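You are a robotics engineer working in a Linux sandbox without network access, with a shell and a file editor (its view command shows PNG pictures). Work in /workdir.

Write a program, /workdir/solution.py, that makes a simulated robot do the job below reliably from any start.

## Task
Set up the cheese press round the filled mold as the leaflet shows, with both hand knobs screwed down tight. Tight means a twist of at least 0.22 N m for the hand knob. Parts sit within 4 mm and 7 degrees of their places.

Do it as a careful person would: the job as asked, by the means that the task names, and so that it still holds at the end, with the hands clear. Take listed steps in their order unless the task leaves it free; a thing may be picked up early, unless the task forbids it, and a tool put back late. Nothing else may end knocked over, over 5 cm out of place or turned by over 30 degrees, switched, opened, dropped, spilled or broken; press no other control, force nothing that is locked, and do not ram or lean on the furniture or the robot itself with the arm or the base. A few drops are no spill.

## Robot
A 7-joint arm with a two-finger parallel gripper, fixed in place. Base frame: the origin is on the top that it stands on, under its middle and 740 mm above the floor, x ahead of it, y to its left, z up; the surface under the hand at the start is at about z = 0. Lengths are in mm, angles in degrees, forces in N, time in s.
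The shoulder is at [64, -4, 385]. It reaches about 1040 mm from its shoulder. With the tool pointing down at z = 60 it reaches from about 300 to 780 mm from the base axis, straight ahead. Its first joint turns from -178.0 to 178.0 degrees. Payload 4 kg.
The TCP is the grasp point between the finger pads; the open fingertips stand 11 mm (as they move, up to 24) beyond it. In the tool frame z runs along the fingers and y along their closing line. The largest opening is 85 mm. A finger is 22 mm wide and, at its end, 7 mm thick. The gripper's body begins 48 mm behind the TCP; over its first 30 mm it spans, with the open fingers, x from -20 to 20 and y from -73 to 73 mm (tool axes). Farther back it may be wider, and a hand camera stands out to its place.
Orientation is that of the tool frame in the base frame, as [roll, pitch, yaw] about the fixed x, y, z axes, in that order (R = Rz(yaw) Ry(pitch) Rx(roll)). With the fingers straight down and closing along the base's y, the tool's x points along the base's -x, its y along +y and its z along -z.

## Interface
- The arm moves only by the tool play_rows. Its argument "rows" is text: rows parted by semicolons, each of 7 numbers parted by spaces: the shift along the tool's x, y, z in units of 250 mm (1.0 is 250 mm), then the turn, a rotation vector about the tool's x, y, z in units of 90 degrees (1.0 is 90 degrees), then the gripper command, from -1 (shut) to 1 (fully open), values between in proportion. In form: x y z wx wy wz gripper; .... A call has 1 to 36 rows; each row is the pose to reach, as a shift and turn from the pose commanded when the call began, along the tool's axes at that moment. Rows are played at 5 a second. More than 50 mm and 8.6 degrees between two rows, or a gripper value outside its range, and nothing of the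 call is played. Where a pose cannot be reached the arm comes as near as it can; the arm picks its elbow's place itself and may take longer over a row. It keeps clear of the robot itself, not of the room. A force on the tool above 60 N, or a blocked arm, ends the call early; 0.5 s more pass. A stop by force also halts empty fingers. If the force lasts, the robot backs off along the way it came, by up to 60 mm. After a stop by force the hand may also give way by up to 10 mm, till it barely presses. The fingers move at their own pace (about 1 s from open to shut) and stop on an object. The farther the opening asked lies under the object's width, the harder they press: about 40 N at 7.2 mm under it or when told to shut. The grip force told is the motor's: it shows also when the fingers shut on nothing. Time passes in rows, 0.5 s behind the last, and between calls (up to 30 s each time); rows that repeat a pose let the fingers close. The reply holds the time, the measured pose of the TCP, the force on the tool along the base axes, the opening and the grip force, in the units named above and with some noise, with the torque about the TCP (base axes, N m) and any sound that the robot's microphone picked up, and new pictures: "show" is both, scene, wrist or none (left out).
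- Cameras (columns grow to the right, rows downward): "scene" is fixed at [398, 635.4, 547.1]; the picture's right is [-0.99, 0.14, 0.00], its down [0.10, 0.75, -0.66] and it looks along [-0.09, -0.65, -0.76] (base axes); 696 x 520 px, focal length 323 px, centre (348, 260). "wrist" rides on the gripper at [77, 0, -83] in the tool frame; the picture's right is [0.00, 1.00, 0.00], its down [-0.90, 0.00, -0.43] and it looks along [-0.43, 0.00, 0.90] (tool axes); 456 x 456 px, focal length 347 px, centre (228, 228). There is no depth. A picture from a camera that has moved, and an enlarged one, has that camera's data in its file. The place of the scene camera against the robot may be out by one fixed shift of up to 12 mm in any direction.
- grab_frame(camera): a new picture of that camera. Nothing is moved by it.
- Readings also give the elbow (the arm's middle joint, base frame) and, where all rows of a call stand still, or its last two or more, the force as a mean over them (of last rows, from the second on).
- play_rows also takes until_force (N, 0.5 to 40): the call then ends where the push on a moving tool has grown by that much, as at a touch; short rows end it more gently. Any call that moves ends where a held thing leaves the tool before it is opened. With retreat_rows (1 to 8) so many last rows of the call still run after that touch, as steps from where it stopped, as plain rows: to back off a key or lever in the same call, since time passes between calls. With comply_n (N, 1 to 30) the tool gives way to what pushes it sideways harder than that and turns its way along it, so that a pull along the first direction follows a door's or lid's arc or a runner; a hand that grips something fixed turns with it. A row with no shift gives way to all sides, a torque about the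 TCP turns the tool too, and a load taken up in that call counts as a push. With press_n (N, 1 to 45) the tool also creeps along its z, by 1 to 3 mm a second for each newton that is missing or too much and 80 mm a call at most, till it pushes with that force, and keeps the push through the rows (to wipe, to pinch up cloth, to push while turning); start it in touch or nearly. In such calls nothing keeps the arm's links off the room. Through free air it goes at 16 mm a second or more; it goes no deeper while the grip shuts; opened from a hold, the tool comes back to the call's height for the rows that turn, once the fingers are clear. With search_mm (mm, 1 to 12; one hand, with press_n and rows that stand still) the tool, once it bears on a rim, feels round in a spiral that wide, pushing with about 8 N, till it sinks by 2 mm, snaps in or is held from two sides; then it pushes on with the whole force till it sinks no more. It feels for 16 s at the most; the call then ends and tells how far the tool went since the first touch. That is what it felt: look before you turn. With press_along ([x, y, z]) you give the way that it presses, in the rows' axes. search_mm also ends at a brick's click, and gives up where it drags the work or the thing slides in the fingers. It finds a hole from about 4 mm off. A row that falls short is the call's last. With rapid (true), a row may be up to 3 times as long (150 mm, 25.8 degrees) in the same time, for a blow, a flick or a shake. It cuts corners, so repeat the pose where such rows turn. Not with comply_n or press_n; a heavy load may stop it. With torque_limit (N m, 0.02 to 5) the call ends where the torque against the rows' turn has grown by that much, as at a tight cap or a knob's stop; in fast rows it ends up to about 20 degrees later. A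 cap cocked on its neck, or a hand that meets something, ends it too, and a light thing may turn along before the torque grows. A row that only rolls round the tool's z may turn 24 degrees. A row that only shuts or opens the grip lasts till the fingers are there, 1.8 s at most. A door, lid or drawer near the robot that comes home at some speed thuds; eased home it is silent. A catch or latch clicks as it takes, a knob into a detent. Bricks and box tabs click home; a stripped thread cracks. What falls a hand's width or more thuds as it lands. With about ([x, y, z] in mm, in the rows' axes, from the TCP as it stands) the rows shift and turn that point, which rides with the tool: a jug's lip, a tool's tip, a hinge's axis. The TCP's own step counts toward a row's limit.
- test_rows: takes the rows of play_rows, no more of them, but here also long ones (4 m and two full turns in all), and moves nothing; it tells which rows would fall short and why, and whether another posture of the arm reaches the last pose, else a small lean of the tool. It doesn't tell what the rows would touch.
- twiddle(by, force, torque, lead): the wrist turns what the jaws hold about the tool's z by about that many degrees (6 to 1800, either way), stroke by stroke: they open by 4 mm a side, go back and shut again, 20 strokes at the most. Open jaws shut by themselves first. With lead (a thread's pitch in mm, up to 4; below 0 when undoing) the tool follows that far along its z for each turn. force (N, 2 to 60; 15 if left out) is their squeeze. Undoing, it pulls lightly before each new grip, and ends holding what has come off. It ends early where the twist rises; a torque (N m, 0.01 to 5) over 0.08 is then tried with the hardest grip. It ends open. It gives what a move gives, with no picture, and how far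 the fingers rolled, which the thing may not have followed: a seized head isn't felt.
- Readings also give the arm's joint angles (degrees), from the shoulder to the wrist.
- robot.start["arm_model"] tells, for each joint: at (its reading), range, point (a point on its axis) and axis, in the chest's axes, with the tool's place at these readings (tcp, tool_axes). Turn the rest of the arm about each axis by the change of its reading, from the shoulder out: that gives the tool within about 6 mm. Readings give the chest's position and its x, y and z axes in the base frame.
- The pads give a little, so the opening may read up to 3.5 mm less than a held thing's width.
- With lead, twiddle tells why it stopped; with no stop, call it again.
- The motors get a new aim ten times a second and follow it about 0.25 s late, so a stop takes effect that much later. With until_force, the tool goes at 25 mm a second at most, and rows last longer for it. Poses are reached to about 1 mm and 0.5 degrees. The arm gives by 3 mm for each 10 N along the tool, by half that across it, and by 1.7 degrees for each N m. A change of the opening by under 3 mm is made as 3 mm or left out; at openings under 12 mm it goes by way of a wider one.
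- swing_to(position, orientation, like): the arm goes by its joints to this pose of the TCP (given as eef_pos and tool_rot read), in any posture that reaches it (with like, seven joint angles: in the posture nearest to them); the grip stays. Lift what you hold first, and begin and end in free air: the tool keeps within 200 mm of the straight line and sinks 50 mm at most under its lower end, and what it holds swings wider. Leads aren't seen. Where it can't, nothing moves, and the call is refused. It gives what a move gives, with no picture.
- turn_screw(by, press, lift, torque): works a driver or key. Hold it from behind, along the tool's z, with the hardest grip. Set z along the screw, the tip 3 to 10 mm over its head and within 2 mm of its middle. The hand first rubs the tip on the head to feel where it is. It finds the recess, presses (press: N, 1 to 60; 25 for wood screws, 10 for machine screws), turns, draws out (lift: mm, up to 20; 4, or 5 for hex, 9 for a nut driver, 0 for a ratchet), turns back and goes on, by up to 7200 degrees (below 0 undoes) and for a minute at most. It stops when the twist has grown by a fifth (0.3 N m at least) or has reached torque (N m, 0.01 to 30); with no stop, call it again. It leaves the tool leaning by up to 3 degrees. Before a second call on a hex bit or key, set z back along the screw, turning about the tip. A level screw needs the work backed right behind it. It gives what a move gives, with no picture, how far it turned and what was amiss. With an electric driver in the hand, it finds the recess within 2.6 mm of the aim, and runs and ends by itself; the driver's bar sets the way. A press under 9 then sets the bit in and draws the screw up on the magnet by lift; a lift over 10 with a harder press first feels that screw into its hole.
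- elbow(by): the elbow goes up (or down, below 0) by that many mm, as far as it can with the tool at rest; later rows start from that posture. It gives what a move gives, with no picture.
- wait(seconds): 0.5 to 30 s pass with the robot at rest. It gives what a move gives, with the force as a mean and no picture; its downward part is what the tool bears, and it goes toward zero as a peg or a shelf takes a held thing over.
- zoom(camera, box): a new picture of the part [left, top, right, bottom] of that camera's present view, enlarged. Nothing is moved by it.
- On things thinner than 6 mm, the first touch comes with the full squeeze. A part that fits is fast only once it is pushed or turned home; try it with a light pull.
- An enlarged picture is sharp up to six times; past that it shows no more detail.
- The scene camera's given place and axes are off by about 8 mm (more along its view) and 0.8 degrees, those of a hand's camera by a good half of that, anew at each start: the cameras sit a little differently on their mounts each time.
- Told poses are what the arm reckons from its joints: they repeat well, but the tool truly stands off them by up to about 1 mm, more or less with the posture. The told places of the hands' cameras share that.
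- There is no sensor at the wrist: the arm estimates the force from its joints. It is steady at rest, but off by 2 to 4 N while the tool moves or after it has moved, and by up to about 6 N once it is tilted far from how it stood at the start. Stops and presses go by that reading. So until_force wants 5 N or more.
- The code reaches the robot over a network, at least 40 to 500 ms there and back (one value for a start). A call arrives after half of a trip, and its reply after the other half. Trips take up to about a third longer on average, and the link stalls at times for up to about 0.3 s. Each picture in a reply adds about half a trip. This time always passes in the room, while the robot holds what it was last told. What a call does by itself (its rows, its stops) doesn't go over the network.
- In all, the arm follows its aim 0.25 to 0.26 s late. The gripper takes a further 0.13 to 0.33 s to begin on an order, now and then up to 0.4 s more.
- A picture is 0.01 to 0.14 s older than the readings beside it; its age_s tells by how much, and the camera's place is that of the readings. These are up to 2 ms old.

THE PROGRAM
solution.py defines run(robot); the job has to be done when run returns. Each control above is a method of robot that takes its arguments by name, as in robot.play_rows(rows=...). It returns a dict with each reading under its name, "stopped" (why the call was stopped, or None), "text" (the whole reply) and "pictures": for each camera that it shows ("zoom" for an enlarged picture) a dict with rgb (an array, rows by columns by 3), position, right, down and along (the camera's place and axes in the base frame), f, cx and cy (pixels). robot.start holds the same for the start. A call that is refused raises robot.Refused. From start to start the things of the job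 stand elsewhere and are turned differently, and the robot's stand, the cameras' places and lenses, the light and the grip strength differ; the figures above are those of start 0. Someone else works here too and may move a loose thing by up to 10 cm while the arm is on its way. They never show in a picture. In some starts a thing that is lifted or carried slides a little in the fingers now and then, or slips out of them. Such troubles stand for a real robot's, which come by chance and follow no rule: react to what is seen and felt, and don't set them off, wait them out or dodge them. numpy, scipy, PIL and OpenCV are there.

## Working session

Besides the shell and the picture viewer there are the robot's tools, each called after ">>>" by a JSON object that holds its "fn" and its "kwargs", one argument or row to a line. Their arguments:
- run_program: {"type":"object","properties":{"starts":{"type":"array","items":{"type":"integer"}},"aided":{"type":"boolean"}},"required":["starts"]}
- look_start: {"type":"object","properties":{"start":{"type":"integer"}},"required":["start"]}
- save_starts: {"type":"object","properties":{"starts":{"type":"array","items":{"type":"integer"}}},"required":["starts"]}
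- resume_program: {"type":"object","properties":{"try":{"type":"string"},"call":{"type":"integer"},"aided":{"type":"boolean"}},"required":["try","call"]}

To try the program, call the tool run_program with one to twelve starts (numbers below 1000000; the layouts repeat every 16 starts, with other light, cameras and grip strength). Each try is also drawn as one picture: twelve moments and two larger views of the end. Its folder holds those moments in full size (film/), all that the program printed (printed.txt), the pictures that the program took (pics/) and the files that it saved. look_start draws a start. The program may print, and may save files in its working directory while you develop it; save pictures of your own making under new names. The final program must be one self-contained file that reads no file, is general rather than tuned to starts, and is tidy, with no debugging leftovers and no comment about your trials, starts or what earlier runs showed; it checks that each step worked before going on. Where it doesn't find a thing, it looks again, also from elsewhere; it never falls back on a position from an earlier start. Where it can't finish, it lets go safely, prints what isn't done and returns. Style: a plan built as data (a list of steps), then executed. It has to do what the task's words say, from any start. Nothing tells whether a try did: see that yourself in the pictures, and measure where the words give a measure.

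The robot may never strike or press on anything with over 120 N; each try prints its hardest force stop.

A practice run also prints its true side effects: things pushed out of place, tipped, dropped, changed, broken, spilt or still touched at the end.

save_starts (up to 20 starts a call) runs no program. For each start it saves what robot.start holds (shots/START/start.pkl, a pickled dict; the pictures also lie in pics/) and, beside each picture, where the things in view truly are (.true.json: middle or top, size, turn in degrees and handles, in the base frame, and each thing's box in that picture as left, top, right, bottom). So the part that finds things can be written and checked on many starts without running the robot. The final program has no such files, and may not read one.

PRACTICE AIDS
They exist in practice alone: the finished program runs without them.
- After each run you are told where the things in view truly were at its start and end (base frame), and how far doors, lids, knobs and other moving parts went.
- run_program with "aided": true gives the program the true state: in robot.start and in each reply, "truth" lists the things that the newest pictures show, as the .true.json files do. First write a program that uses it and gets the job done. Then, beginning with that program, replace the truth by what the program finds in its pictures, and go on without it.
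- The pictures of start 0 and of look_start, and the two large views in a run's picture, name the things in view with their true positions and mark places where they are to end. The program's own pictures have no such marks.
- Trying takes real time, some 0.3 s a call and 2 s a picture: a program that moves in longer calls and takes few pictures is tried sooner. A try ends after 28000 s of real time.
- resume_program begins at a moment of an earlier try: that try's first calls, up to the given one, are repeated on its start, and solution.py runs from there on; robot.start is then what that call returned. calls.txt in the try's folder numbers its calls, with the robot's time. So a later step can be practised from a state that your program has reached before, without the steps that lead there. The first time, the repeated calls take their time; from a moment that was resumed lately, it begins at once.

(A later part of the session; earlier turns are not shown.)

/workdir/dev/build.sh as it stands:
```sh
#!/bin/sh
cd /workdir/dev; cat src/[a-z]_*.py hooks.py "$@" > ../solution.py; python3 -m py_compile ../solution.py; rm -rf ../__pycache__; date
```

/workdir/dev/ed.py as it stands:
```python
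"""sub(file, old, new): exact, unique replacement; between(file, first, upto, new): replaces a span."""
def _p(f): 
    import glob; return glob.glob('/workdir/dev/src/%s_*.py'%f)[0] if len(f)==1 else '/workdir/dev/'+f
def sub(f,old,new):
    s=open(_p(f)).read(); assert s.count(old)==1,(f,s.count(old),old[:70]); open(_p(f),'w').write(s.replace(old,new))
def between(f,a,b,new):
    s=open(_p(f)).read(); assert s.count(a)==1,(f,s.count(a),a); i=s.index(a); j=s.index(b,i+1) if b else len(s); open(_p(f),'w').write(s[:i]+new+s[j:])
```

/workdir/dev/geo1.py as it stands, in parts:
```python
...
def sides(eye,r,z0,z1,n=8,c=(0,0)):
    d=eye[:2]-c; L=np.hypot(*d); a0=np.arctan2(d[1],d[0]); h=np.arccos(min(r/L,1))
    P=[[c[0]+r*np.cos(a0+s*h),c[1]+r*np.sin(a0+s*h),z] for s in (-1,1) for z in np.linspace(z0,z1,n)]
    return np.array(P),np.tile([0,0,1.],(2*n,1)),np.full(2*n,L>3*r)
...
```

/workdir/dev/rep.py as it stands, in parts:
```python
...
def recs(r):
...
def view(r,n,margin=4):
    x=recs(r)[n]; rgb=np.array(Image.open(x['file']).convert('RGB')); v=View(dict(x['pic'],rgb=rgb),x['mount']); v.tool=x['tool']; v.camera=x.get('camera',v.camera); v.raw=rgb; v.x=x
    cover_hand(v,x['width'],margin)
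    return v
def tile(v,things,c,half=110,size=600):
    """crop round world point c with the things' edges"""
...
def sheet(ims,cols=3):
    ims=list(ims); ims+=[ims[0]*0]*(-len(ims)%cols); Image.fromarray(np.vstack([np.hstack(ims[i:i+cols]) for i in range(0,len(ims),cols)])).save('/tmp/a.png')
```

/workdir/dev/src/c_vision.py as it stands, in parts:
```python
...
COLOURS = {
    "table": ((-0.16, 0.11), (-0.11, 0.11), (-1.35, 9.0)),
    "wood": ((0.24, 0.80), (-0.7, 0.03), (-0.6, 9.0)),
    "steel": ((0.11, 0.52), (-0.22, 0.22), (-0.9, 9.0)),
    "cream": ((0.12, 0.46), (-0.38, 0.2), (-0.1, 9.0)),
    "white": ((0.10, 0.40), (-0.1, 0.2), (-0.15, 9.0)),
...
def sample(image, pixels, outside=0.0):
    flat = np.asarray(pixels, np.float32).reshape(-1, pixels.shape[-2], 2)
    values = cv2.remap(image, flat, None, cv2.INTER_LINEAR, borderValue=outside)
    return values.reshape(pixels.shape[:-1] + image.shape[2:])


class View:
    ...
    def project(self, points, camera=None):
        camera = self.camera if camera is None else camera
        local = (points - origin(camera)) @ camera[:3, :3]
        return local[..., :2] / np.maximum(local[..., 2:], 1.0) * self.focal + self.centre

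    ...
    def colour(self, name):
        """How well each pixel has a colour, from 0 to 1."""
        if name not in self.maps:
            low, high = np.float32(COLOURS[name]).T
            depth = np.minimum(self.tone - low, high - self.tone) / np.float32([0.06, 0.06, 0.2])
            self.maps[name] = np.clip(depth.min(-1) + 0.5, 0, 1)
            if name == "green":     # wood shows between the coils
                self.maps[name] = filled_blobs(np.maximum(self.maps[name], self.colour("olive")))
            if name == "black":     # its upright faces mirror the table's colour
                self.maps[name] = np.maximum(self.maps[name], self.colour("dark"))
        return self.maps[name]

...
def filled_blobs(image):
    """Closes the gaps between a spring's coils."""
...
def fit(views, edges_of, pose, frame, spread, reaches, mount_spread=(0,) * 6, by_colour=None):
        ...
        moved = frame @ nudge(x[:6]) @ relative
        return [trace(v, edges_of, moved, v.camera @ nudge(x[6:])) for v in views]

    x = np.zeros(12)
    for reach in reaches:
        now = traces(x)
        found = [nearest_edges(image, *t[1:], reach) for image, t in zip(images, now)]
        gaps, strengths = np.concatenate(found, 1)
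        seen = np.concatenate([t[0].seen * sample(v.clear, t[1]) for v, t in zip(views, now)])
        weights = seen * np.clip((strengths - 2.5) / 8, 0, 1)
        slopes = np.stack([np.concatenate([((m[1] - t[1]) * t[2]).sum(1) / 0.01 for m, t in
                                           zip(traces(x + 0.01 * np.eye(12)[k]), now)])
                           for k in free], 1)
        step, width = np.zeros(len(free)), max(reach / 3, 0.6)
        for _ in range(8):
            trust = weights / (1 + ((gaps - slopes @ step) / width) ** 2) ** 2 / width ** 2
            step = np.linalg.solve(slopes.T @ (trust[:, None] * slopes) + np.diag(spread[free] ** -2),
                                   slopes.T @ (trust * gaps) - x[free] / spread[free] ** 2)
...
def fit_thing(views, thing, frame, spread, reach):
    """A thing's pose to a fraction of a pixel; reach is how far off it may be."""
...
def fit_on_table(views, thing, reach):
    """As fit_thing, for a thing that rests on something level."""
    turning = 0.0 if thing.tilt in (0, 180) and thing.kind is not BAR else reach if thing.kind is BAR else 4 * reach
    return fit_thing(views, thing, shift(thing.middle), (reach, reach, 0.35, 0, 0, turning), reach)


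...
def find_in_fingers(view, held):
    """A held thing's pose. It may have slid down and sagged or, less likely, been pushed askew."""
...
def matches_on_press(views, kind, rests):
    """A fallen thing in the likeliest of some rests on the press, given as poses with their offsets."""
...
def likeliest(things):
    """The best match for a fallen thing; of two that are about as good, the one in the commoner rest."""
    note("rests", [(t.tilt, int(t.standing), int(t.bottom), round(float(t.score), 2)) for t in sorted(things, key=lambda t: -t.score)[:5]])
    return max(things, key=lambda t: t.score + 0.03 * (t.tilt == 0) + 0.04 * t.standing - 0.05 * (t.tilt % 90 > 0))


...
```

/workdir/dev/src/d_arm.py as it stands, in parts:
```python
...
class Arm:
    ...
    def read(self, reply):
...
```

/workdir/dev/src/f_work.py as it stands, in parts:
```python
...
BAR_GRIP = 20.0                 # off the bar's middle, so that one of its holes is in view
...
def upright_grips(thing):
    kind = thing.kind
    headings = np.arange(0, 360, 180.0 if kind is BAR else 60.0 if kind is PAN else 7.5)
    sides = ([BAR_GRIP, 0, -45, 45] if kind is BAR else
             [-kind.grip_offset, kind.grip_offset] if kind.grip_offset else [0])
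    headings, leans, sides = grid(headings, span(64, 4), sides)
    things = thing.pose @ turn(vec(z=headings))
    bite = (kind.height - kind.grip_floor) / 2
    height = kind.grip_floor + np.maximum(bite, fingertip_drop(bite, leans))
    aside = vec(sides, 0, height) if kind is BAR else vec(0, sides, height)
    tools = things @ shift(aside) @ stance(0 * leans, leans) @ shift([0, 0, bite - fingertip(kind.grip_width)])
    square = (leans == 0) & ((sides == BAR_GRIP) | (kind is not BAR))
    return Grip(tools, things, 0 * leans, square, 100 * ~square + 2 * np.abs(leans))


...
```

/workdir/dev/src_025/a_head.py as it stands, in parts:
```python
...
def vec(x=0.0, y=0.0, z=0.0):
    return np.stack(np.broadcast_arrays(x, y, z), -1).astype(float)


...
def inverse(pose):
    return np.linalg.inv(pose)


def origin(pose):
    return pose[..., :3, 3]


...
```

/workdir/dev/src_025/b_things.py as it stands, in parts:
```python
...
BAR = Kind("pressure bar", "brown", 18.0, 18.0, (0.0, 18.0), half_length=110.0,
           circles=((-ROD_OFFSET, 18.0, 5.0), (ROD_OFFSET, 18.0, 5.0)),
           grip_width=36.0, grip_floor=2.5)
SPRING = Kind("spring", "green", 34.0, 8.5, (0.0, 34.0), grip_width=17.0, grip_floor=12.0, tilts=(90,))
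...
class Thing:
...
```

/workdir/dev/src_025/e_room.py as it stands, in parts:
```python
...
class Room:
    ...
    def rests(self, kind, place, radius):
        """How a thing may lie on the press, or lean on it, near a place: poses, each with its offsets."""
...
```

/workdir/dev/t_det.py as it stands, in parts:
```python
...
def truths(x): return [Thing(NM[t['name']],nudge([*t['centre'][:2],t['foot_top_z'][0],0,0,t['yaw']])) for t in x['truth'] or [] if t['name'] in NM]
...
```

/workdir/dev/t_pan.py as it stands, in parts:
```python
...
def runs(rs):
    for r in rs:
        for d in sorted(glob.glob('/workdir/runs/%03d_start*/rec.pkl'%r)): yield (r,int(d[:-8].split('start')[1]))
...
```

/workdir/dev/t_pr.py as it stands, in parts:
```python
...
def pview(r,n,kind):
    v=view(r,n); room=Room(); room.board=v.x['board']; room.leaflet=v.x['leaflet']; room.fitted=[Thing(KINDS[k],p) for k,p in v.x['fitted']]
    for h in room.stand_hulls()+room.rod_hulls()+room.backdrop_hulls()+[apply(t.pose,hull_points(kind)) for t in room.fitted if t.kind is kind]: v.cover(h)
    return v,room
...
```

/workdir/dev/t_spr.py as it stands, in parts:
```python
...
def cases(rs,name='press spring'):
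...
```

```bash
cd /workdir/dev; cat > /tmp/t.py <<'E'
exec(open('/workdir/dev/t_spr.py').read().split("if __name__=='__main__':\n    ims")[0])
exec(open('/workdir/dev/t_pr.py').read().split("def job")[0].split('\n',1)[1])
C=[c for c in cases([20,24]) if 'search' in recs(c[0])[c[1]]['by']]
ims=[]
for r,n,t,loc in C:
    out=''
    for lim in (-9,-0.65,-.8):
        COLOURS['olive']=((-9,.33),(-9,lim),(-9,9)); v,room=pview(r,n,SPRING); u=v.project(np.array([t['centre']]))[0]
        if not (20<u[0]<436 and 20<u[1]<436) or sample(v.clear,u[None,None])[0,0]<.5: break
        f=likeliest(matches_on_press([v],SPRING,room.rests(SPRING,origin(room.board),180.))); out+=' | %s t%d %.2f'%((f.middle-t['centre']).round(),f.tilt,f.score)
        if lim==-.65:
            a=tile(v,[f],np.array(t['centre']),40,300); k=300/80; M=np.float32([[k,0,150-k*u[0]],[0,k,150-k*u[1]]]); b=cv2.warpAffine(np.uint8(255*v.colour('green')),M,(300,300))
            a[cv2.morphologyEx(np.uint8(b>127),cv2.MORPH_GRADIENT,np.ones((2,2)))>0]=(0,255,255); ims.append(a)
    if out: print(r,n,t['tilt'],out)
sheet(ims,5)
E
OMP_NUM_THREADS=1 python3 /tmp/t.py
```

```text
(20, 48) 50 90  | [-8. -1.  6.] t0 0.55 | [-8.  2.  6.] t0 0.53 | [-9.  0.  6.] t0 0.62
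(20, 48) 51 90  | [4. 2. 5.] t0 0.63 | [ 0. -0. -3.] t90 0.70 | [-0.  1. -3.] t90 0.65
(20, 54) 44 0  | [-1. -2. -2.] t0 0.73 | [ 0. -2. -2.] t0 0.71 | [ 0. -2. -2.] t0 0.71
(20, 54) 45 0  | [-0. -0. -2.] t0 0.70 | [-4. -7. -2.] t0 0.38 | [-0. -1. -3.] t0 0.71
(20, 58) 58 0  | [-2.  2. -1.] t0 0.74 | [-1.  2. -1.] t0 0.74 | [-1.  2. -1.] t0 0.75
(20, 58) 59 0  | [-3.  1. -2.] t0 0.78 | [-2.  1. -1.] t0 0.77 | [-2.  1. -1.] t0 0.77
(24, 122) 50 90  | [-1.  3. -3.] t90 0.31 | [ 1. -0. -3.] t90 0.38 | [ 0.  2. -3.] t90 0.40
(24, 122) 52 90  | [-0.  4. -3.] t90 0.31 | [ 1.  0. -3.] t90 0.44 | [ 2.  0. -3.] t90 0.39
(24, 122) 59 90  | [2. 9. 6.] t0 0.28 | [ 2. -0. -3.] t90 0.36 | [ 2. -1. -3.] t90 0.33
(24, 122) 61 90  | [ 4. 10.  6.] t0 0.27 | [ 0.  2. -3.] t90 0.43 | [ 1.  2. -3.] t90 0.41
```

View /tmp/a.png

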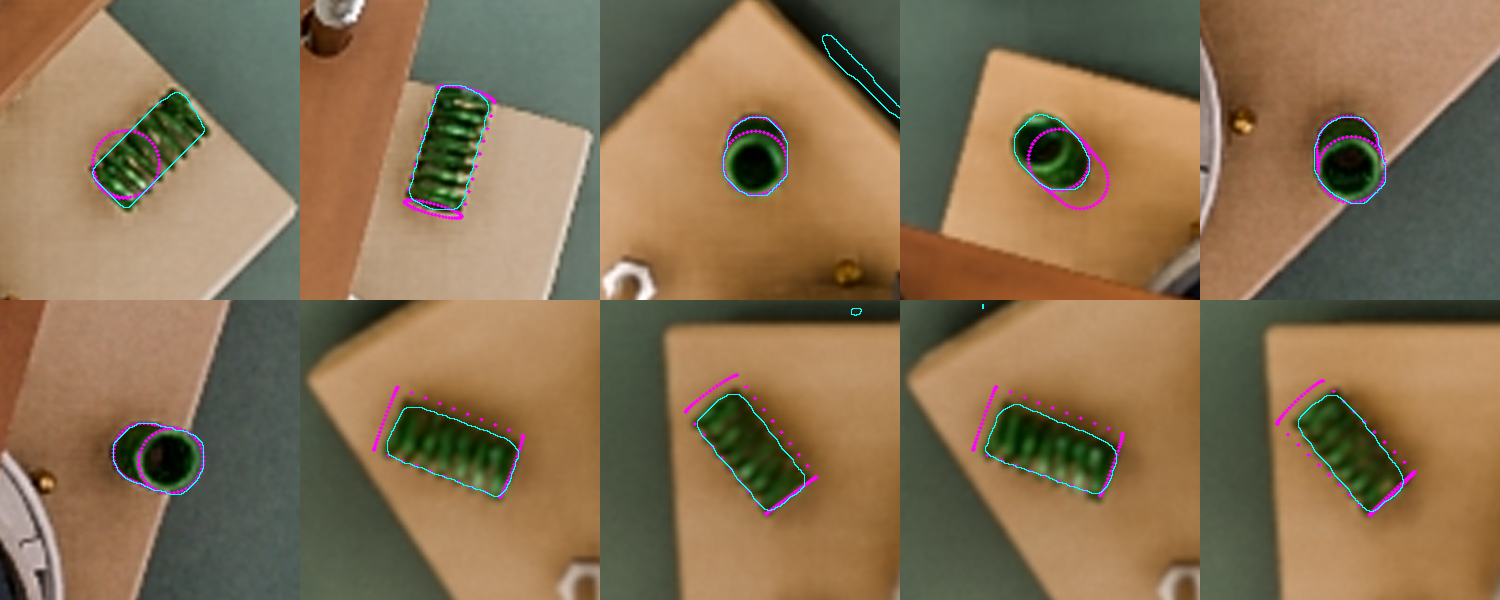

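```bash
cd /workdir/dev; python3 - <<'E'
from ed import *
sub('c','''            if name == "green":     # wood shows between the coils
                self.maps[name] = filled_blobs(np.maximum(self.maps[name], self.colour("olive")))
''','''            if name == "green":     # against wood, the coils are olive and seem thinner
                olive = cv2.dilate(self.colour("olive"), np.ones((3, 3))) * (1 - self.colour("table"))
                self.maps[name] = filled_blobs(np.maximum(self.maps[name], olive))
''')
E
OMP_NUM_THREADS=1 python3 /tmp/t.py; cat > /tmp/t2.py <<'E'
exec(open('/workdir/dev/t_pan.py').read().split("if __name__=='__main__':\n    both")[0])
def note(*a): pass
rows=[]
for r in list(runs([22,23]))[::2]:
    for n,x in recs(r).items():
        if not x['file'] or not x['truth']: continue
        T=[t for t in truths(x) if t.kind is SPRING]; o=[]
        if x['held'] and x['held'][0]=='spring' and 'bring_over' in x['by'] and T:
            for lim in (-9,-.65):
                COLOURS['olive']=((-9,.33),(-9,lim),(-9,9)); v=view(r,n); s=find_in_fingers(v,Thing(SPRING,x['held'][1])); t=min(T,key=lambda t:np.linalg.norm(t.middle-s.middle)); o+=[s.score,*(inverse(v.tool)[:3,:3]@(s.middle-t.middle))]
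            rows.append([0]+o)
        elif 'inspect' in x['by'] and len(x['fitted']) in (5,6) and T:
            for lim in (-9,-.65):
                COLOURS['olive']=((-9,.33),(-9,lim),(-9,9)); v=view(r,n); t=min(T,key=lambda t:np.linalg.norm(t.middle-origin(v.tool))); s=fit_thing([v],t,t.pose,(1,1,.3,.3,.3,0),2.); o+=[s.score,*(inverse(v.tool)[:3,:3]@(s.middle-t.middle))]
            rows.append([1]+o)
        elif 'measure' in x['by'] and len(x['fitted']) in (5,6) and T:
            for lim in (-9,-.65):
                COLOURS['olive']=((-9,.33),(-9,lim),(-9,9)); v=view(r,n); t=min(T,key=lambda t:np.linalg.norm(t.middle-origin(v.tool))); s=fit_on_table([v],t,2.5); o+=[s.score,*(inverse(v.tool)[:3,:3]@(s.middle-t.middle))]
            rows.append([2]+o)
rows=np.array(rows)
for k in range(3): a=rows[rows[:,0]==k,1:]; print(k,len(a)); print(np.percentile(a,[0,50,100],axis=0))
E
OMP_NUM_THREADS=1 python3 /tmp/t2.py
```

```text
(20, 48) 50 90  | [-8. -1.  6.] t0 0.55 | [-0.  0. -3.] t90 0.76 | [-0.  1. -4.] t90 0.75
(20, 48) 51 90  | [4. 2. 5.] t0 0.63 | [ 0.  1. -3.] t90 0.83 | [ 0.  1. -3.] t90 0.82
(20, 54) 44 0  | [-1. -2. -2.] t0 0.73 | [ 0. -2. -1.] t0 0.69 | [ 0. -1. -1.] t0 0.69
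(20, 54) 45 0  | [-0. -0. -2.] t0 0.70 | [-5. -8. -2.] t0 0.33 | [-5. -7. -2.] t0 0.36
(20, 58) 58 0  | [-2.  2. -1.] t0 0.74 | [-1.  1. -1.] t0 0.66 | [-1.  1. -0.] t0 0.73
(20, 58) 59 0  | [-3.  1. -2.] t0 0.78 | [-1.  1.  0.] t0 0.76 | [-1.  1. -0.] t0 0.75
(24, 122) 50 90  | [-1.  3. -3.] t90 0.31 | [-1. -0. -5.] t90 0.67 | [-1. -1. -4.] t90 0.62
(24, 122) 52 90  | [-0.  4. -3.] t90 0.31 | [-1.  1. -4.] t90 0.70 | [ 0.  1. -3.] t90 0.67
(24, 122) 59 90  | [2. 9. 6.] t0 0.28 | [-1.  0. -4.] t90 0.65 | [ 0. -1. -4.] t90 0.58
(24, 122) 61 90  | [ 4. 10.  6.] t0 0.27 | [-1.  1. -4.] t90 0.67 | [-0.  1. -3.] t90 0.63
0 24
[[ 0.39 -0.55 -0.91 -4.91  0.4  -0.55 -0.91 -4.7 ]
 [ 0.53  0.99 -0.22 -1.3   0.52  0.99 -0.22 -1.11]
 [ 0.86  2.36  0.83  1.47  0.86  2.36  0.83  0.45]]
1 24
[[ 0.47 -1.88 -1.47 -0.06  0.49 -1.05 -1.44 -0.08]
 [ 0.64 -0.91 -0.09  0.01  0.7   0.35 -0.04  0.  ]
 [ 0.71  1.92  1.14  0.12  0.77  1.61  0.71  0.09]]
2 32
[[ 0.45 -0.97 -2.56 -0.28  0.46 -0.89 -1.72 -0.25]
 [ 0.79  0.54 -0.25 -0.03  0.79  0.53 -0.25 -0.03]
 [ 0.81  2.1   1.25  0.68  0.8   2.08  1.19  0.62]]
```

```bash
cd /workdir/dev; python3 - <<'E'
from ed import *
sub('c','''        seen = np.concatenate([t[0].seen * sample(v.clear, t[1]) for v, t in zip(views, now)])
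''','''        seen = np.concatenate([(edges.seen & (edges.outer | (by_colour is None))) * sample(view.clear, pixels)
                               for view, (edges, pixels, _) in zip(views, now)])
''')
E
OMP_NUM_THREADS=1 python3 /tmp/t.py & OMP_NUM_THREADS=1 python3 /tmp/t2.py > /tmp/o2; wait; cat /tmp/o2
```

```text
(20, 48) 50 90  | [-8. -1.  6.] t0 0.53 | [-0.  0. -4.] t90 0.76 | [-0.  1. -4.] t90 0.76
(20, 48) 51 90  | [4. 2. 5.] t0 0.66 | [ 1.  0. -4.] t90 0.83 | [ 1.  1. -5.] t90 0.83
(20, 54) 44 0  | [-1. -2. -2.] t0 0.77 | [ 0. -2. -1.] t0 0.76 | [ 0. -1. -1.] t0 0.76
(20, 54) 45 0  | [-0. -1. -2.] t0 0.76 | [-1. -1. -1.] t0 0.76 | [-1. -1. -1.] t0 0.76
(20, 58) 58 0  | [-2.  2. -1.] t0 0.81 | [-1.  1. -1.] t0 0.74 | [-1.  1. -0.] t0 0.80
(20, 58) 59 0  | [-3.  1. -2.] t0 0.83 | [-1.  1. -0.] t0 0.83 | [-1.  1. -0.] t0 0.83
(24, 122) 50 90  | [-1.  3. -3.] t90 0.31 | [-1. -0. -5.] t90 0.66 | [-1. -1. -4.] t90 0.62
(24, 122) 52 90  | [-1. -3. -3.] t90 0.29 | [-2. -0. -3.] t90 0.63 | [-2. -1. -3.] t90 0.54
(24, 122) 59 90  | [2. 7. 6.] t0 0.29 | [-1.  0. -4.] t90 0.65 | [-1. -1. -4.] t90 0.56
(24, 122) 61 90  | [4. 9. 6.] t0 0.27 | [-2. -1. -2.] t90 0.53 | [-2. -1. -3.] t90 0.53
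0 24
[[ 0.46 -0.55 -0.91 -4.91  0.47 -0.55 -0.91 -4.7 ]
 [ 0.63  0.99 -0.22 -1.52  0.64  0.99 -0.22 -1.31]
 [ 1.01  2.36  0.83  1.47  1.01  2.36  0.83  0.45]]
1 24
[[ 0.53 -2.22 -1.44 -0.06  0.59 -1.25 -1.87 -0.1 ]
 [ 0.77 -1.15 -0.09 -0.    0.86  0.18 -0.04  0.  ]
 [ 0.83  1.89  1.15  0.1   0.94  1.6   0.7   0.09]]
2 32
[[ 0.61 -0.97 -2.54 -0.28  0.62 -0.9  -1.74 -0.25]
 [ 1.    0.5  -0.25 -0.02  1.    0.5  -0.24 -0.01]
 [ 1.    2.09  1.22  0.67  1.    2.06  1.16  0.62]]
```

```bash
cd /workdir/dev; python3 - <<'E'
from ed import *
sub('f','''    sides = ([BAR_GRIP, 0, -45, 45] if kind is BAR else
             [-kind.grip_offset, kind.grip_offset] if kind.grip_offset else [0])
''','''    sides = ([-kind.grip_offset, kind.grip_offset] if kind.grip_offset else
             {BAR: [BAR_GRIP, 0, -45, 45], SPRING: [0, -6, 6]}.get(kind, [0]))
''')
sub('f','aside = vec(sides, 0, height) if kind is BAR else vec(0, sides, height)','aside = vec(0, sides, height) if kind.grip_offset else vec(sides, 0, height)')
sub('f','square = (leans == 0) & ((sides == BAR_GRIP) | (kind is not BAR))','square = (leans == 0) & ((sides == sides[0]) | (kind.grip_offset > 0))')
E
cat x_slip.py; cd ../runs; for s in 112 123 125; do ls 024_start$s | grep -v jpg | tr '\n' ' '; grep -v calib 024_start$s/notes.log | tail -3 | cut -c1-200; tail -2 024_start$s/calls.log | cut -c1-220; done
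```

```text
# ---- test: parts fall out of the moving hand early in the carry
_S = dict(rs=None, left=None, n=0)
_play = Arm.play
def _slip_play(self, poses, **o):
    if _S['rs'] is None: _S['rs'] = np.random.RandomState(int(self.robot.start['pictures']['wrist']['rgb'].sum()) % 100000)
    rs = _S['rs']
    if self.opening > 0: _S['left'] = None; _S['shut'] = False
    elif not _S.get('shut'):
        _S['shut'] = True; _S['left'] = int(4 + rs.rand() * 20) if rs.rand() < 0.42 and _D.get('step', 0) < 13 and _D.get('slips', 0) < 2 else None
    elif _S['left'] is not None and not o:
        k = _S['left']
        if k < len(poses):
            poses = np.asarray(poses)[:k + 3]; rows = self.rows(poses).split('; ')
            rows = [r if i < k else r.rsplit(' ', 1)[0] + ' 1' for i, r in enumerate(rows)]
            self.call('play_rows', rows='; '.join(rows)); self.call('wait', seconds=1.0); _S['left'] = None
            _play(self, [self.aim] * 2); _D['slips'] = _D.get('slips', 0) + 1
            return False
        _S['left'] -= len(poses)
    return _play(self, poses, **o)
Arm.play = _slip_play
_co2 = Worker.carry_out
def _co3(self, step):
    _D['step'] = PLAN.index(step); _D['slips'] = 0
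    if step.action == 'tighten': return True
    return _co2(self, step)
Worker.carry_out = _co3
_screw = Worker.screw
Worker.screw = lambda self, knob, d: _screw(self, knob, min(d, 1.0))
calls.log notes.log pics printed.txt solution.py state000.pkl state016.pkl state028.pkl state051.pkl state070.pkl [162 c99 p26] measured follower 1.0 [0. 0. 0.]
[167 c102 p27] before closing True 0.83 0.97 [-0.83  0.   -0.91]
[169 c103 p27] gripped follower 22.0 True 0.0
106 play_rows {'rows': 5} 172.5 [371.6, 360.7, 182.7] [179.9, 0.3, 45.4] [0.1, -1.2, 1.4] [0.35, 0.16, -0.03] 22.0 35.3 [38.7, 39.3, -16.1, 97.3, 14.3, 45.7, -16.1] []
107 grab_frame {'camera': 'wrist'} None None None None None None None None ['taken']
calls.log notes.log pics printed.txt solution.py state000.pkl state016.pkl state022.pkl state043.pkl state062.pkl [155 c102 p25] before closing True 0.81 1.0 [0.1  0.39 0.11]
[157 c103 p25] gripped follower 21.6 False 0.0
[162 c107 p26] in hand follower 0.94 [-0.03  0.1   0.  ] [0.02 0.22 0.  ]
109 play_rows {'rows': 15, 'until_force': 7.0} 166.9 [409.8, 20.4, 39.7] [-179.9, 4.3, 0.0] [-0.7, -0.6, 2.2] [0.16, -0.07, -0.08] 21.6 34.0 [-2.2, 50.0, -7.0, 120.5, 20.2, 14.9, -22.3] ["stopped in row 15: the force on 
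110 play_rows {'rows': 2} 168.3 [409.8, 20.4, 39.6] [-179.9, 4.3, 0.0] [-0.3, -0.5, 1.7] [0.12, -0.08, -0.08] 35.6 0.0 [-2.2, 50.0, -7.0, 120.5, 20.2, 14.9, -22.3] ['mean force: [-0.28, -0.51, 1.74]']
calls.log notes.log pics printed.txt solution.py state000.pkl state016.pkl state022.pkl state042.pkl [179 c94 p27] SETBACK the filled mold is not where it was
[189 c101 p29] rests [(0, 0, 36, 0.69), (0, 0, 33, 0.66), (0, 0, 31, 0.56), (0, 0, 37, 0.55), (0, 0, 33, 0.47)]
[189 c101 p29] rests [(0, 0, 36, 0.69), (0, 0, 33, 0.66), (0, 0, 31, 0.56), (0, 0, 37, 0.55), (0, 0, 33, 0.47)]
103 play_rows {'rows': 21} 196.2 [545.6, 243.2, 253.0] [-180.0, 4.8, 105.0] [1.0, 1.9, 1.1] [-0.37, 0.23, 0.05] 18.9 0.0 [16.1, 42.5, -24.0, 77.0, 22.5, 66.5, 60.8] []
104 grab_frame {'camera': 'wrist'} None None None None None None None None ['taken']
```

```bash
cd /workdir/dev; cat ev.sh; sh build.sh x_slip.py
```

```text
#!/bin/sh
# unusual events of the given run folders
for d in "$@"; do echo "== $d $(tail -1 $d/notes.log | cut -c1-30)"; grep -E "SETBACK|LOST|REFUSED|CRASH|   !|searched|gripped.*False" $d/notes.log | grep -v "it sank and bears" | cut -c1-${W:-190} | head -${H:-14}; done
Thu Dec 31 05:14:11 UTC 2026
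```

>>> {"fn": "run_program", "kwargs": {
  "starts": [142,115,119,120,122,112,123,125],
  "aided": true
}}

```text
start 142: the program ran to its end; ended at 534 s after 332 calls; force stops 0; side effects: none; picture: runs/027_start142/film.png
truly, at the start (base frame, mm): whey pan middle [227.0, 532.0, 10.0], turned 52.0 degrees; filled cheese mold middle [396.0, 507.0, 39.0], turned 13.0 degrees; follower middle [470.0, 91.0, 19.0], turned -122.0 degrees; pusher block middle [731.0, 239.0, 23.0], turned -135.0 degrees; pressure bar middle [621.0, 442.0, 9.0], turned -178.0 degrees; press spring middle [578.0, 310.0, 17.0], turned -21.0 degrees; thrust collar middle [659.0, 98.0, 6.0], turned 92.0 degrees; press spring middle [841.0, 264.0, 17.0], turned 172.0 degrees; thrust collar middle [687.0, 49.0, 6.0], turned 75.0 degrees; hand knob middle [22.0, 234.0, 12.0], turned -151.0 degrees; hand knob middle [60.0, 380.0, 12.0], turned 55.0 degrees; cheese press base middle [422.0, 310.0, 108.0], turned 0.0 degrees
truly, at the end (base frame, mm): whey pan middle [422.0, 309.0, 43.0], turned 1.0 degrees; filled cheese mold middle [421.0, 309.0, 76.0], turned -40.0 degrees; follower middle [421.0, 310.0, 106.0], turned -93.0 degrees; pusher block middle [420.0, 310.0, 122.0], turned -113.0 degrees; pressure bar middle [422.0, 311.0, 154.0], turned 180.0 degrees; press spring middle [332.0, 309.0, 180.0], turned 9.0 degrees; thrust collar middle [659.0, 98.0, 6.0], turned 92.0 degrees; press spring middle [568.0, 249.0, 9.0], turned 152.0 degrees; thrust collar middle [687.0, 49.0, 6.0], turned 75.0 degrees; hand knob middle [22.0, 234.0, 12.0], turned -151.0 degrees; hand knob middle [60.0, 380.0, 12.0], turned 55.0 degrees; cheese press base middle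 [422.0, 310.0, 108.0], turned 0.0 degrees; cheese press leaflet middle [739.0, 605.0, 133.0], turned -7.0 degrees
Not done: spring on the second rod; thrust collar on the first rod; thrust collar on the second rod; hand knob screwed onto the first rod; hand knob screwed onto the second rod; both hand knobs tight.

start 115: the program ran to its end; ended at 424 s after 247 calls; force stops 0; side effects: none; picture: runs/027_start115/film.png
truly, at the start (base frame, mm): whey pan middle [229.0, 255.0, 10.0], turned -103.0 degrees; filled cheese mold middle [490.0, 306.0, 39.0], turned 81.0 degrees; follower middle [103.0, -254.0, 19.0], turned -109.0 degrees; pusher block middle [295.0, -182.0, 23.0], turned 127.0 degrees; pressure bar middle [422.0, -319.0, 9.0], turned 65.0 degrees; press spring middle [492.0, -61.0, 17.0], turned -133.0 degrees; thrust collar middle [219.0, -232.0, 6.0], turned 130.0 degrees; press spring middle [554.0, -165.0, 17.0], turned 99.0 degrees; thrust collar middle [276.0, -275.0, 6.0], turned -34.0 degrees; hand knob middle [353.0, 304.0, 12.0], turned -120.0 degrees; hand knob middle [296.0, 417.0, 12.0], turned 84.0 degrees; cheese press base middle [360.0, 28.0, 108.0], turned -90.0 degrees
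truly, at the end (base frame, mm): whey pan middle [360.0, 30.0, 43.0], turned 95.0 degrees; filled cheese mold middle [360.0, 31.0, 76.0], turned 156.0 degrees; follower middle [312.0, -118.0, 59.0], turned -61.0 degrees; pusher block middle [295.0, -182.0, 23.0], turned 127.0 degrees; pressure bar middle [422.0, -319.0, 9.0], turned 65.0 degrees; press spring middle [492.0, -61.0, 17.0], turned -133.0 degrees; thrust collar middle [219.0, -232.0, 6.0], turned 130.0 degrees; press spring middle [554.0, -165.0, 17.0], turned 99.0 degrees; thrust collar middle [276.0, -275.0, 6.0], turned -34.0 degrees; hand knob middle [353.0, 304.0, 12.0], turned -120.0 degrees; hand knob middle [296.0, 417.0, 12.0], turned 84.0 degrees; cheese press base middle [360.0, 28.0, 108.0], turned -90.0 degrees
Not done: follower on the curd; pusher block on the follower; pressure bar over both rods; spring on the first rod; spring on the second rod; thrust collar on the first rod; thrust collar on the second rod; hand knob screwed onto the first rod; hand knob screwed onto the second rod; both hand knobs tight.

start 119: the program ran to its end; ended at 703 s after 399 calls; force stops 0; side effects: none; picture: runs/027_start119/film.png
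truly, at the start (base frame, mm): whey pan middle [127.0, 385.0, 10.0], turned -143.0 degrees; filled cheese mold middle [338.0, 446.0, 39.0], turned -137.0 degrees; follower middle [368.0, -225.0, 19.0], turned 175.0 degrees; pusher block middle [714.0, -204.0, 23.0], turned -123.0 degrees; pressure bar middle [684.0, -20.0, 9.0], turned 177.0 degrees; press spring middle [563.0, 231.0, 17.0], turned -145.0 degrees; thrust collar middle [567.0, -95.0, 6.0], turned -136.0 degrees; press spring middle [561.0, 26.0, 17.0], turned -62.0 degrees; thrust collar middle [780.0, -125.0, 6.0], turned -78.0 degrees; hand knob middle [346.0, 295.0, 12.0], turned -130.0 degrees; hand knob middle [459.0, 305.0, 12.0], turned -151.0 degrees; cheese press base middle [412.0, 98.0, 108.0], turned -45.0 degrees
truly, at the end (base frame, mm): whey pan middle [412.0, 97.0, 43.0], turned 76.0 degrees; filled cheese mold middle [410.0, 98.0, 76.0], turned 125.0 degrees; follower middle [408.0, 99.0, 106.0], turned -126.0 degrees; pusher block middle [408.0, 99.0, 122.0], turned -102.0 degrees; pressure bar middle [400.0, -42.0, 47.0], turned -119.0 degrees; press spring middle [563.0, 231.0, 17.0], turned -145.0 degrees; thrust collar middle [567.0, -95.0, 6.0], turned -136.0 degrees; press spring middle [552.0, -42.0, 9.0], turned -157.0 degrees; thrust collar middle [780.0, -125.0, 6.0], turned -78.0 degrees; hand knob middle [346.0, 295.0, 12.0], turned -130.0 degrees; hand knob middle [459.0, 305.0, 12.0], turned -151.0 degrees; cheese press base middle [412.0, 98.0, 108.0], turned -45.0 degrees
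Not done: pressure bar over both rods; spring on the first rod; spring on the second rod; thrust collar on the first rod; thrust collar on the second rod; hand knob screwed onto the first rod; hand knob screwed onto the second rod; both hand knobs tight.

start 120: the program ran to its end; ended at 950 s after 540 calls; force stops 0; side effects: none; picture: runs/027_start120/film.png
truly, at the start (base frame, mm): whey pan middle [169.0, 229.0, 10.0], turned 118.0 degrees; filled cheese mold middle [447.0, 294.0, 39.0], turned 76.0 degrees; follower middle [547.0, -123.0, 19.0], turned -174.0 degrees; pusher block middle [532.0, 116.0, 23.0], turned 58.0 degrees; pressure bar middle [715.0, -78.0, 9.0], turned 110.0 degrees; press spring middle [409.0, -155.0, 17.0], turned 98.0 degrees; thrust collar middle [382.0, -265.0, 6.0], turned -131.0 degrees; press spring middle [278.0, -70.0, 17.0], turned 162.0 degrees; thrust collar middle [486.0, -327.0, 6.0], turned -104.0 degrees; hand knob middle [59.0, 310.0, 12.0], turned 37.0 degrees; hand knob middle [244.0, 378.0, 12.0], turned 35.0 degrees; cheese press base middle [376.0, 62.0, 108.0], turned -45.0 degrees; cheese press leaflet middle [810.0, 76.0, 133.0], turned -45.0 degrees
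truly, at the end (base frame, mm): whey pan middle [376.0, 63.0, 43.0], turned 15.0 degrees; filled cheese mold middle [376.0, 62.0, 76.0], turned 4.0 degrees; follower middle [376.0, 61.0, 106.0], turned -144.0 degrees; pusher block middle [376.0, 61.0, 122.0], turned 43.0 degrees; pressure bar middle [377.0, 61.0, 154.0], turned 135.0 degrees; press spring middle [313.0, 126.0, 180.0], turned 149.0 degrees; thrust collar middle [313.0, 125.0, 202.0], turned -63.0 degrees; press spring middle [439.0, -2.0, 180.0], turned -73.0 degrees; thrust collar middle [440.0, -1.0, 202.0], turned -75.0 degrees; hand knob middle [76.0, 183.0, 15.0], turned 71.0 degrees; hand knob middle [312.0, 126.0, 225.0], turned -32.0 degrees
Not done: hand knob screwed onto the second rod; both hand knobs tight.

start 122: the program ran to its end; ended at 724 s after 405 calls; force stops 0; side effects: none; picture: runs/027_start122/film.png
truly, at the start (base frame, mm): whey pan middle [172.0, -306.0, 10.0], turned 14.0 degrees; filled cheese mold middle [576.0, -181.0, 39.0], turned 167.0 degrees; follower middle [197.0, -473.0, 19.0], turned -13.0 degrees; pusher block middle [167.0, -661.0, 23.0], turned 10.0 degrees; pressure bar middle [407.0, -607.0, 9.0], turned -53.0 degrees; press spring middle [420.0, -421.0, 17.0], turned 133.0 degrees; thrust collar middle [310.0, -429.0, 6.0], turned -91.0 degrees; press spring middle [431.0, -463.0, 17.0], turned -158.0 degrees; thrust collar middle [290.0, -513.0, 6.0], turned -60.0 degrees; hand knob middle [311.0, -53.0, 12.0], turned 19.0 degrees; hand knob middle [315.0, 181.0, 12.0], turned 47.0 degrees; cheese press base middle [360.0, -222.0, 108.0], turned -90.0 degrees; cheese press leaflet middle [656.0, -512.0, 133.0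], turned -95.0 degrees
truly, at the end (base frame, mm): whey pan middle [360.0, -221.0, 43.0], turned -33.0 degrees; filled cheese mold middle [361.0, -222.0, 76.0], turned 108.0 degrees; follower middle [360.0, -221.0, 106.0], turned 30.0 degrees; pusher block middle [360.0, -221.0, 122.0], turned 48.0 degrees; pressure bar middle [361.0, -223.0, 154.0], turned -90.0 degrees; press spring middle [359.0, -313.0, 180.0], turned 110.0 degrees; thrust collar middle [361.0, -132.0, 203.0], turned -61.0 degrees; press spring middle [359.0, -131.0, 180.0], turned -173.0 degrees; thrust collar middle [359.0, -312.0, 202.0], turned -31.0 degrees; hand knob middle [360.0, -312.0, 225.0], turned -87.0 degrees; hand knob middle [360.0, -132.0, 225.0], turned -43.0 degrees; cheese press base middle [360.0, -222.0, 108.0], turned -90.0 degrees
The cheese press is set up and both hand knobs are tight.

start 112: the program ran to its end; ended at 1809 s after 988 calls; force stops 0; side effects: none; picture: runs/027_start112/film.png
truly, at the start (base frame, mm): whey pan middle [130.0, 309.0, 10.0], turned 7.0 degrees; filled cheese mold middle [-65.0, 380.0, 39.0], turned -105.0 degrees; follower middle [464.0, 148.0, 19.0], turned 159.0 degrees; pusher block middle [691.0, 122.0, 23.0], turned -43.0 degrees; pressure bar middle [712.0, 418.0, 9.0], turned -166.0 degrees; press spring middle [569.0, 491.0, 17.0], turned 154.0 degrees; thrust collar middle [435.0, 481.0, 6.0], turned -13.0 degrees; press spring middle [548.0, 62.0, 17.0], turned -52.0 degrees; thrust collar middle [627.0, 211.0, 6.0], turned -150.0 degrees; hand knob middle [193.0, 568.0, 12.0], turned -84.0 degrees; hand knob middle [282.0, 541.0, 12.0], turned 31.0 degrees; cheese press base middle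 [372.0, 360.0, 108.0], turned 0.0 degrees
truly, at the end (base frame, mm): whey pan middle [371.0, 360.0, 43.0], turned -55.0 degrees; filled cheese mold middle [372.0, 360.0, 76.0], turned 159.0 degrees; follower middle [490.0, 180.0, 21.0], turned -173.0 degrees; pusher block middle [691.0, 122.0, 23.0], turned -43.0 degrees; pressure bar middle [712.0, 418.0, 9.0], turned -166.0 degrees; press spring middle [569.0, 491.0, 17.0], turned 154.0 degrees; thrust collar middle [435.0, 481.0, 6.0], turned -13.0 degrees; press spring middle [548.0, 62.0, 17.0], turned -52.0 degrees; thrust collar middle [627.0, 211.0, 6.0], turned -150.0 degrees; hand knob middle [193.0, 568.0, 12.0], turned -84.0 degrees; hand knob middle [282.0, 541.0, 12.0], turned 31.0 degrees
Not done: follower on the curd; pusher block on the follower; pressure bar over both rods; spring on the first rod; spring on the second rod; thrust collar on the first rod; thrust collar on the second rod; hand knob screwed onto the first rod; hand knob screwed onto the second rod; both hand knobs tight.

start 123: the program ran to its end; ended at 1355 s after 742 calls; force stops 0; side effects: none; picture: runs/027_start123/film.png
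truly, at the start (base frame, mm): whey pan middle [766.0, -122.0, 10.0], turned -155.0 degrees; filled cheese mold middle [563.0, -478.0, 39.0], turned -146.0 degrees; follower middle [305.0, -29.0, 19.0], turned -179.0 degrees; pusher block middle [538.0, -84.0, 23.0], turned 53.0 degrees; pressure bar middle [296.0, -404.0, 9.0], turned 179.0 degrees; press spring middle [480.0, -145.0, 17.0], turned 113.0 degrees; thrust collar middle [138.0, -321.0, 6.0], turned -130.0 degrees; thrust collar middle [278.0, -121.0, 6.0], turned 150.0 degrees; hand knob middle [926.0, -280.0, 12.0], turned -154.0 degrees; hand knob middle [806.0, -449.0, 12.0], turned -42.0 degrees; cheese press base middle [528.0, -260.0, 108.0], turned -180.0 degrees; cheese press leaflet middle [209.0, -592.0, 133.0], turned -179.0 degrees
truly, at the end (base frame, mm): whey pan middle [529.0, -260.0, 43.0], turned -119.0 degrees; filled cheese mold middle [529.0, -258.0, 76.0], turned -110.0 degrees; follower middle [528.0, -259.0, 106.0], turned 146.0 degrees; pusher block middle [528.0, -259.0, 122.0], turned 16.0 degrees; pressure bar middle [529.0, -259.0, 154.0], turned 180.0 degrees; thrust collar middle [438.0, -260.0, 202.0], turned -80.0 degrees; press spring middle [618.0, -259.0, 180.0], turned 168.0 degrees; thrust collar middle [617.0, -260.0, 203.0], turned 150.0 degrees; hand knob middle [618.0, -260.0, 225.0], turned -6.0 degrees; hand knob middle [438.0, -260.0, 225.0], turned 9.0 degrees; cheese press base middle [528.0, -260.0, 108.0], turned 180.0 degrees
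The cheese press is set up and both hand knobs are tight.

start 125: the program ran to its end; ended at 341 s after 175 calls; force stops 0; side effects: none; picture: runs/027_start125/film.png
truly, at the start (base frame, mm): whey pan middle [504.0, 423.0, 10.0], turned -149.0 degrees; filled cheese mold middle [735.0, 126.0, 39.0], turned -60.0 degrees; follower middle [305.0, 167.0, 19.0], turned -130.0 degrees; pusher block middle [168.0, -32.0, 23.0], turned 128.0 degrees; pressure bar middle [383.0, -135.0, 9.0], turned 61.0 degrees; press spring middle [168.0, 201.0, 17.0], turned -167.0 degrees; thrust collar middle [303.0, -52.0, 6.0], turned 179.0 degrees; press spring middle [598.0, 40.0, 17.0], turned -168.0 degrees; thrust collar middle [532.0, -42.0, 6.0], turned -130.0 degrees; hand knob middle [912.0, 445.0, 12.0], turned -135.0 degrees; hand knob middle [699.0, 334.0, 12.0], turned -5.0 degrees; cheese press base middle [557.0, 189.0, 108.0], turned -135.0 degrees
truly, at the end (base frame, mm): whey pan middle [556.0, 190.0, 43.0], turned -132.0 degrees; filled cheese mold middle [862.0, 293.0, 51.0], turned 53.0 degrees; follower middle [305.0, 167.0, 19.0], turned -130.0 degrees; pusher block middle [168.0, -32.0, 23.0], turned 128.0 degrees; pressure bar middle [383.0, -135.0, 9.0], turned 61.0 degrees; press spring middle [168.0, 201.0, 17.0], turned -167.0 degrees; thrust collar middle [303.0, -52.0, 6.0], turned 179.0 degrees; press spring middle [598.0, 40.0, 17.0], turned -168.0 degrees; thrust collar middle [532.0, -42.0, 6.0], turned -130.0 degrees; hand knob middle [912.0, 445.0, 12.0], turned -135.0 degrees; hand knob middle [699.0, 334.0, 12.0], turned -5.0 degrees; cheese press base middle [557.0, 189.0, 108.0], turned -135.0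 degrees; cheese press leaflet middle [563.0, -267.0, 133.0], turned -135.0 degrees
Not done: filled mold in the pan; follower on the curd; pusher block on the follower; pressure bar over both rods; spring on the first rod; spring on the second rod; thrust collar on the first rod; thrust collar on the second rod; hand knob screwed onto the first rod; hand knob screwed onto the second rod; both hand knobs tight.
```

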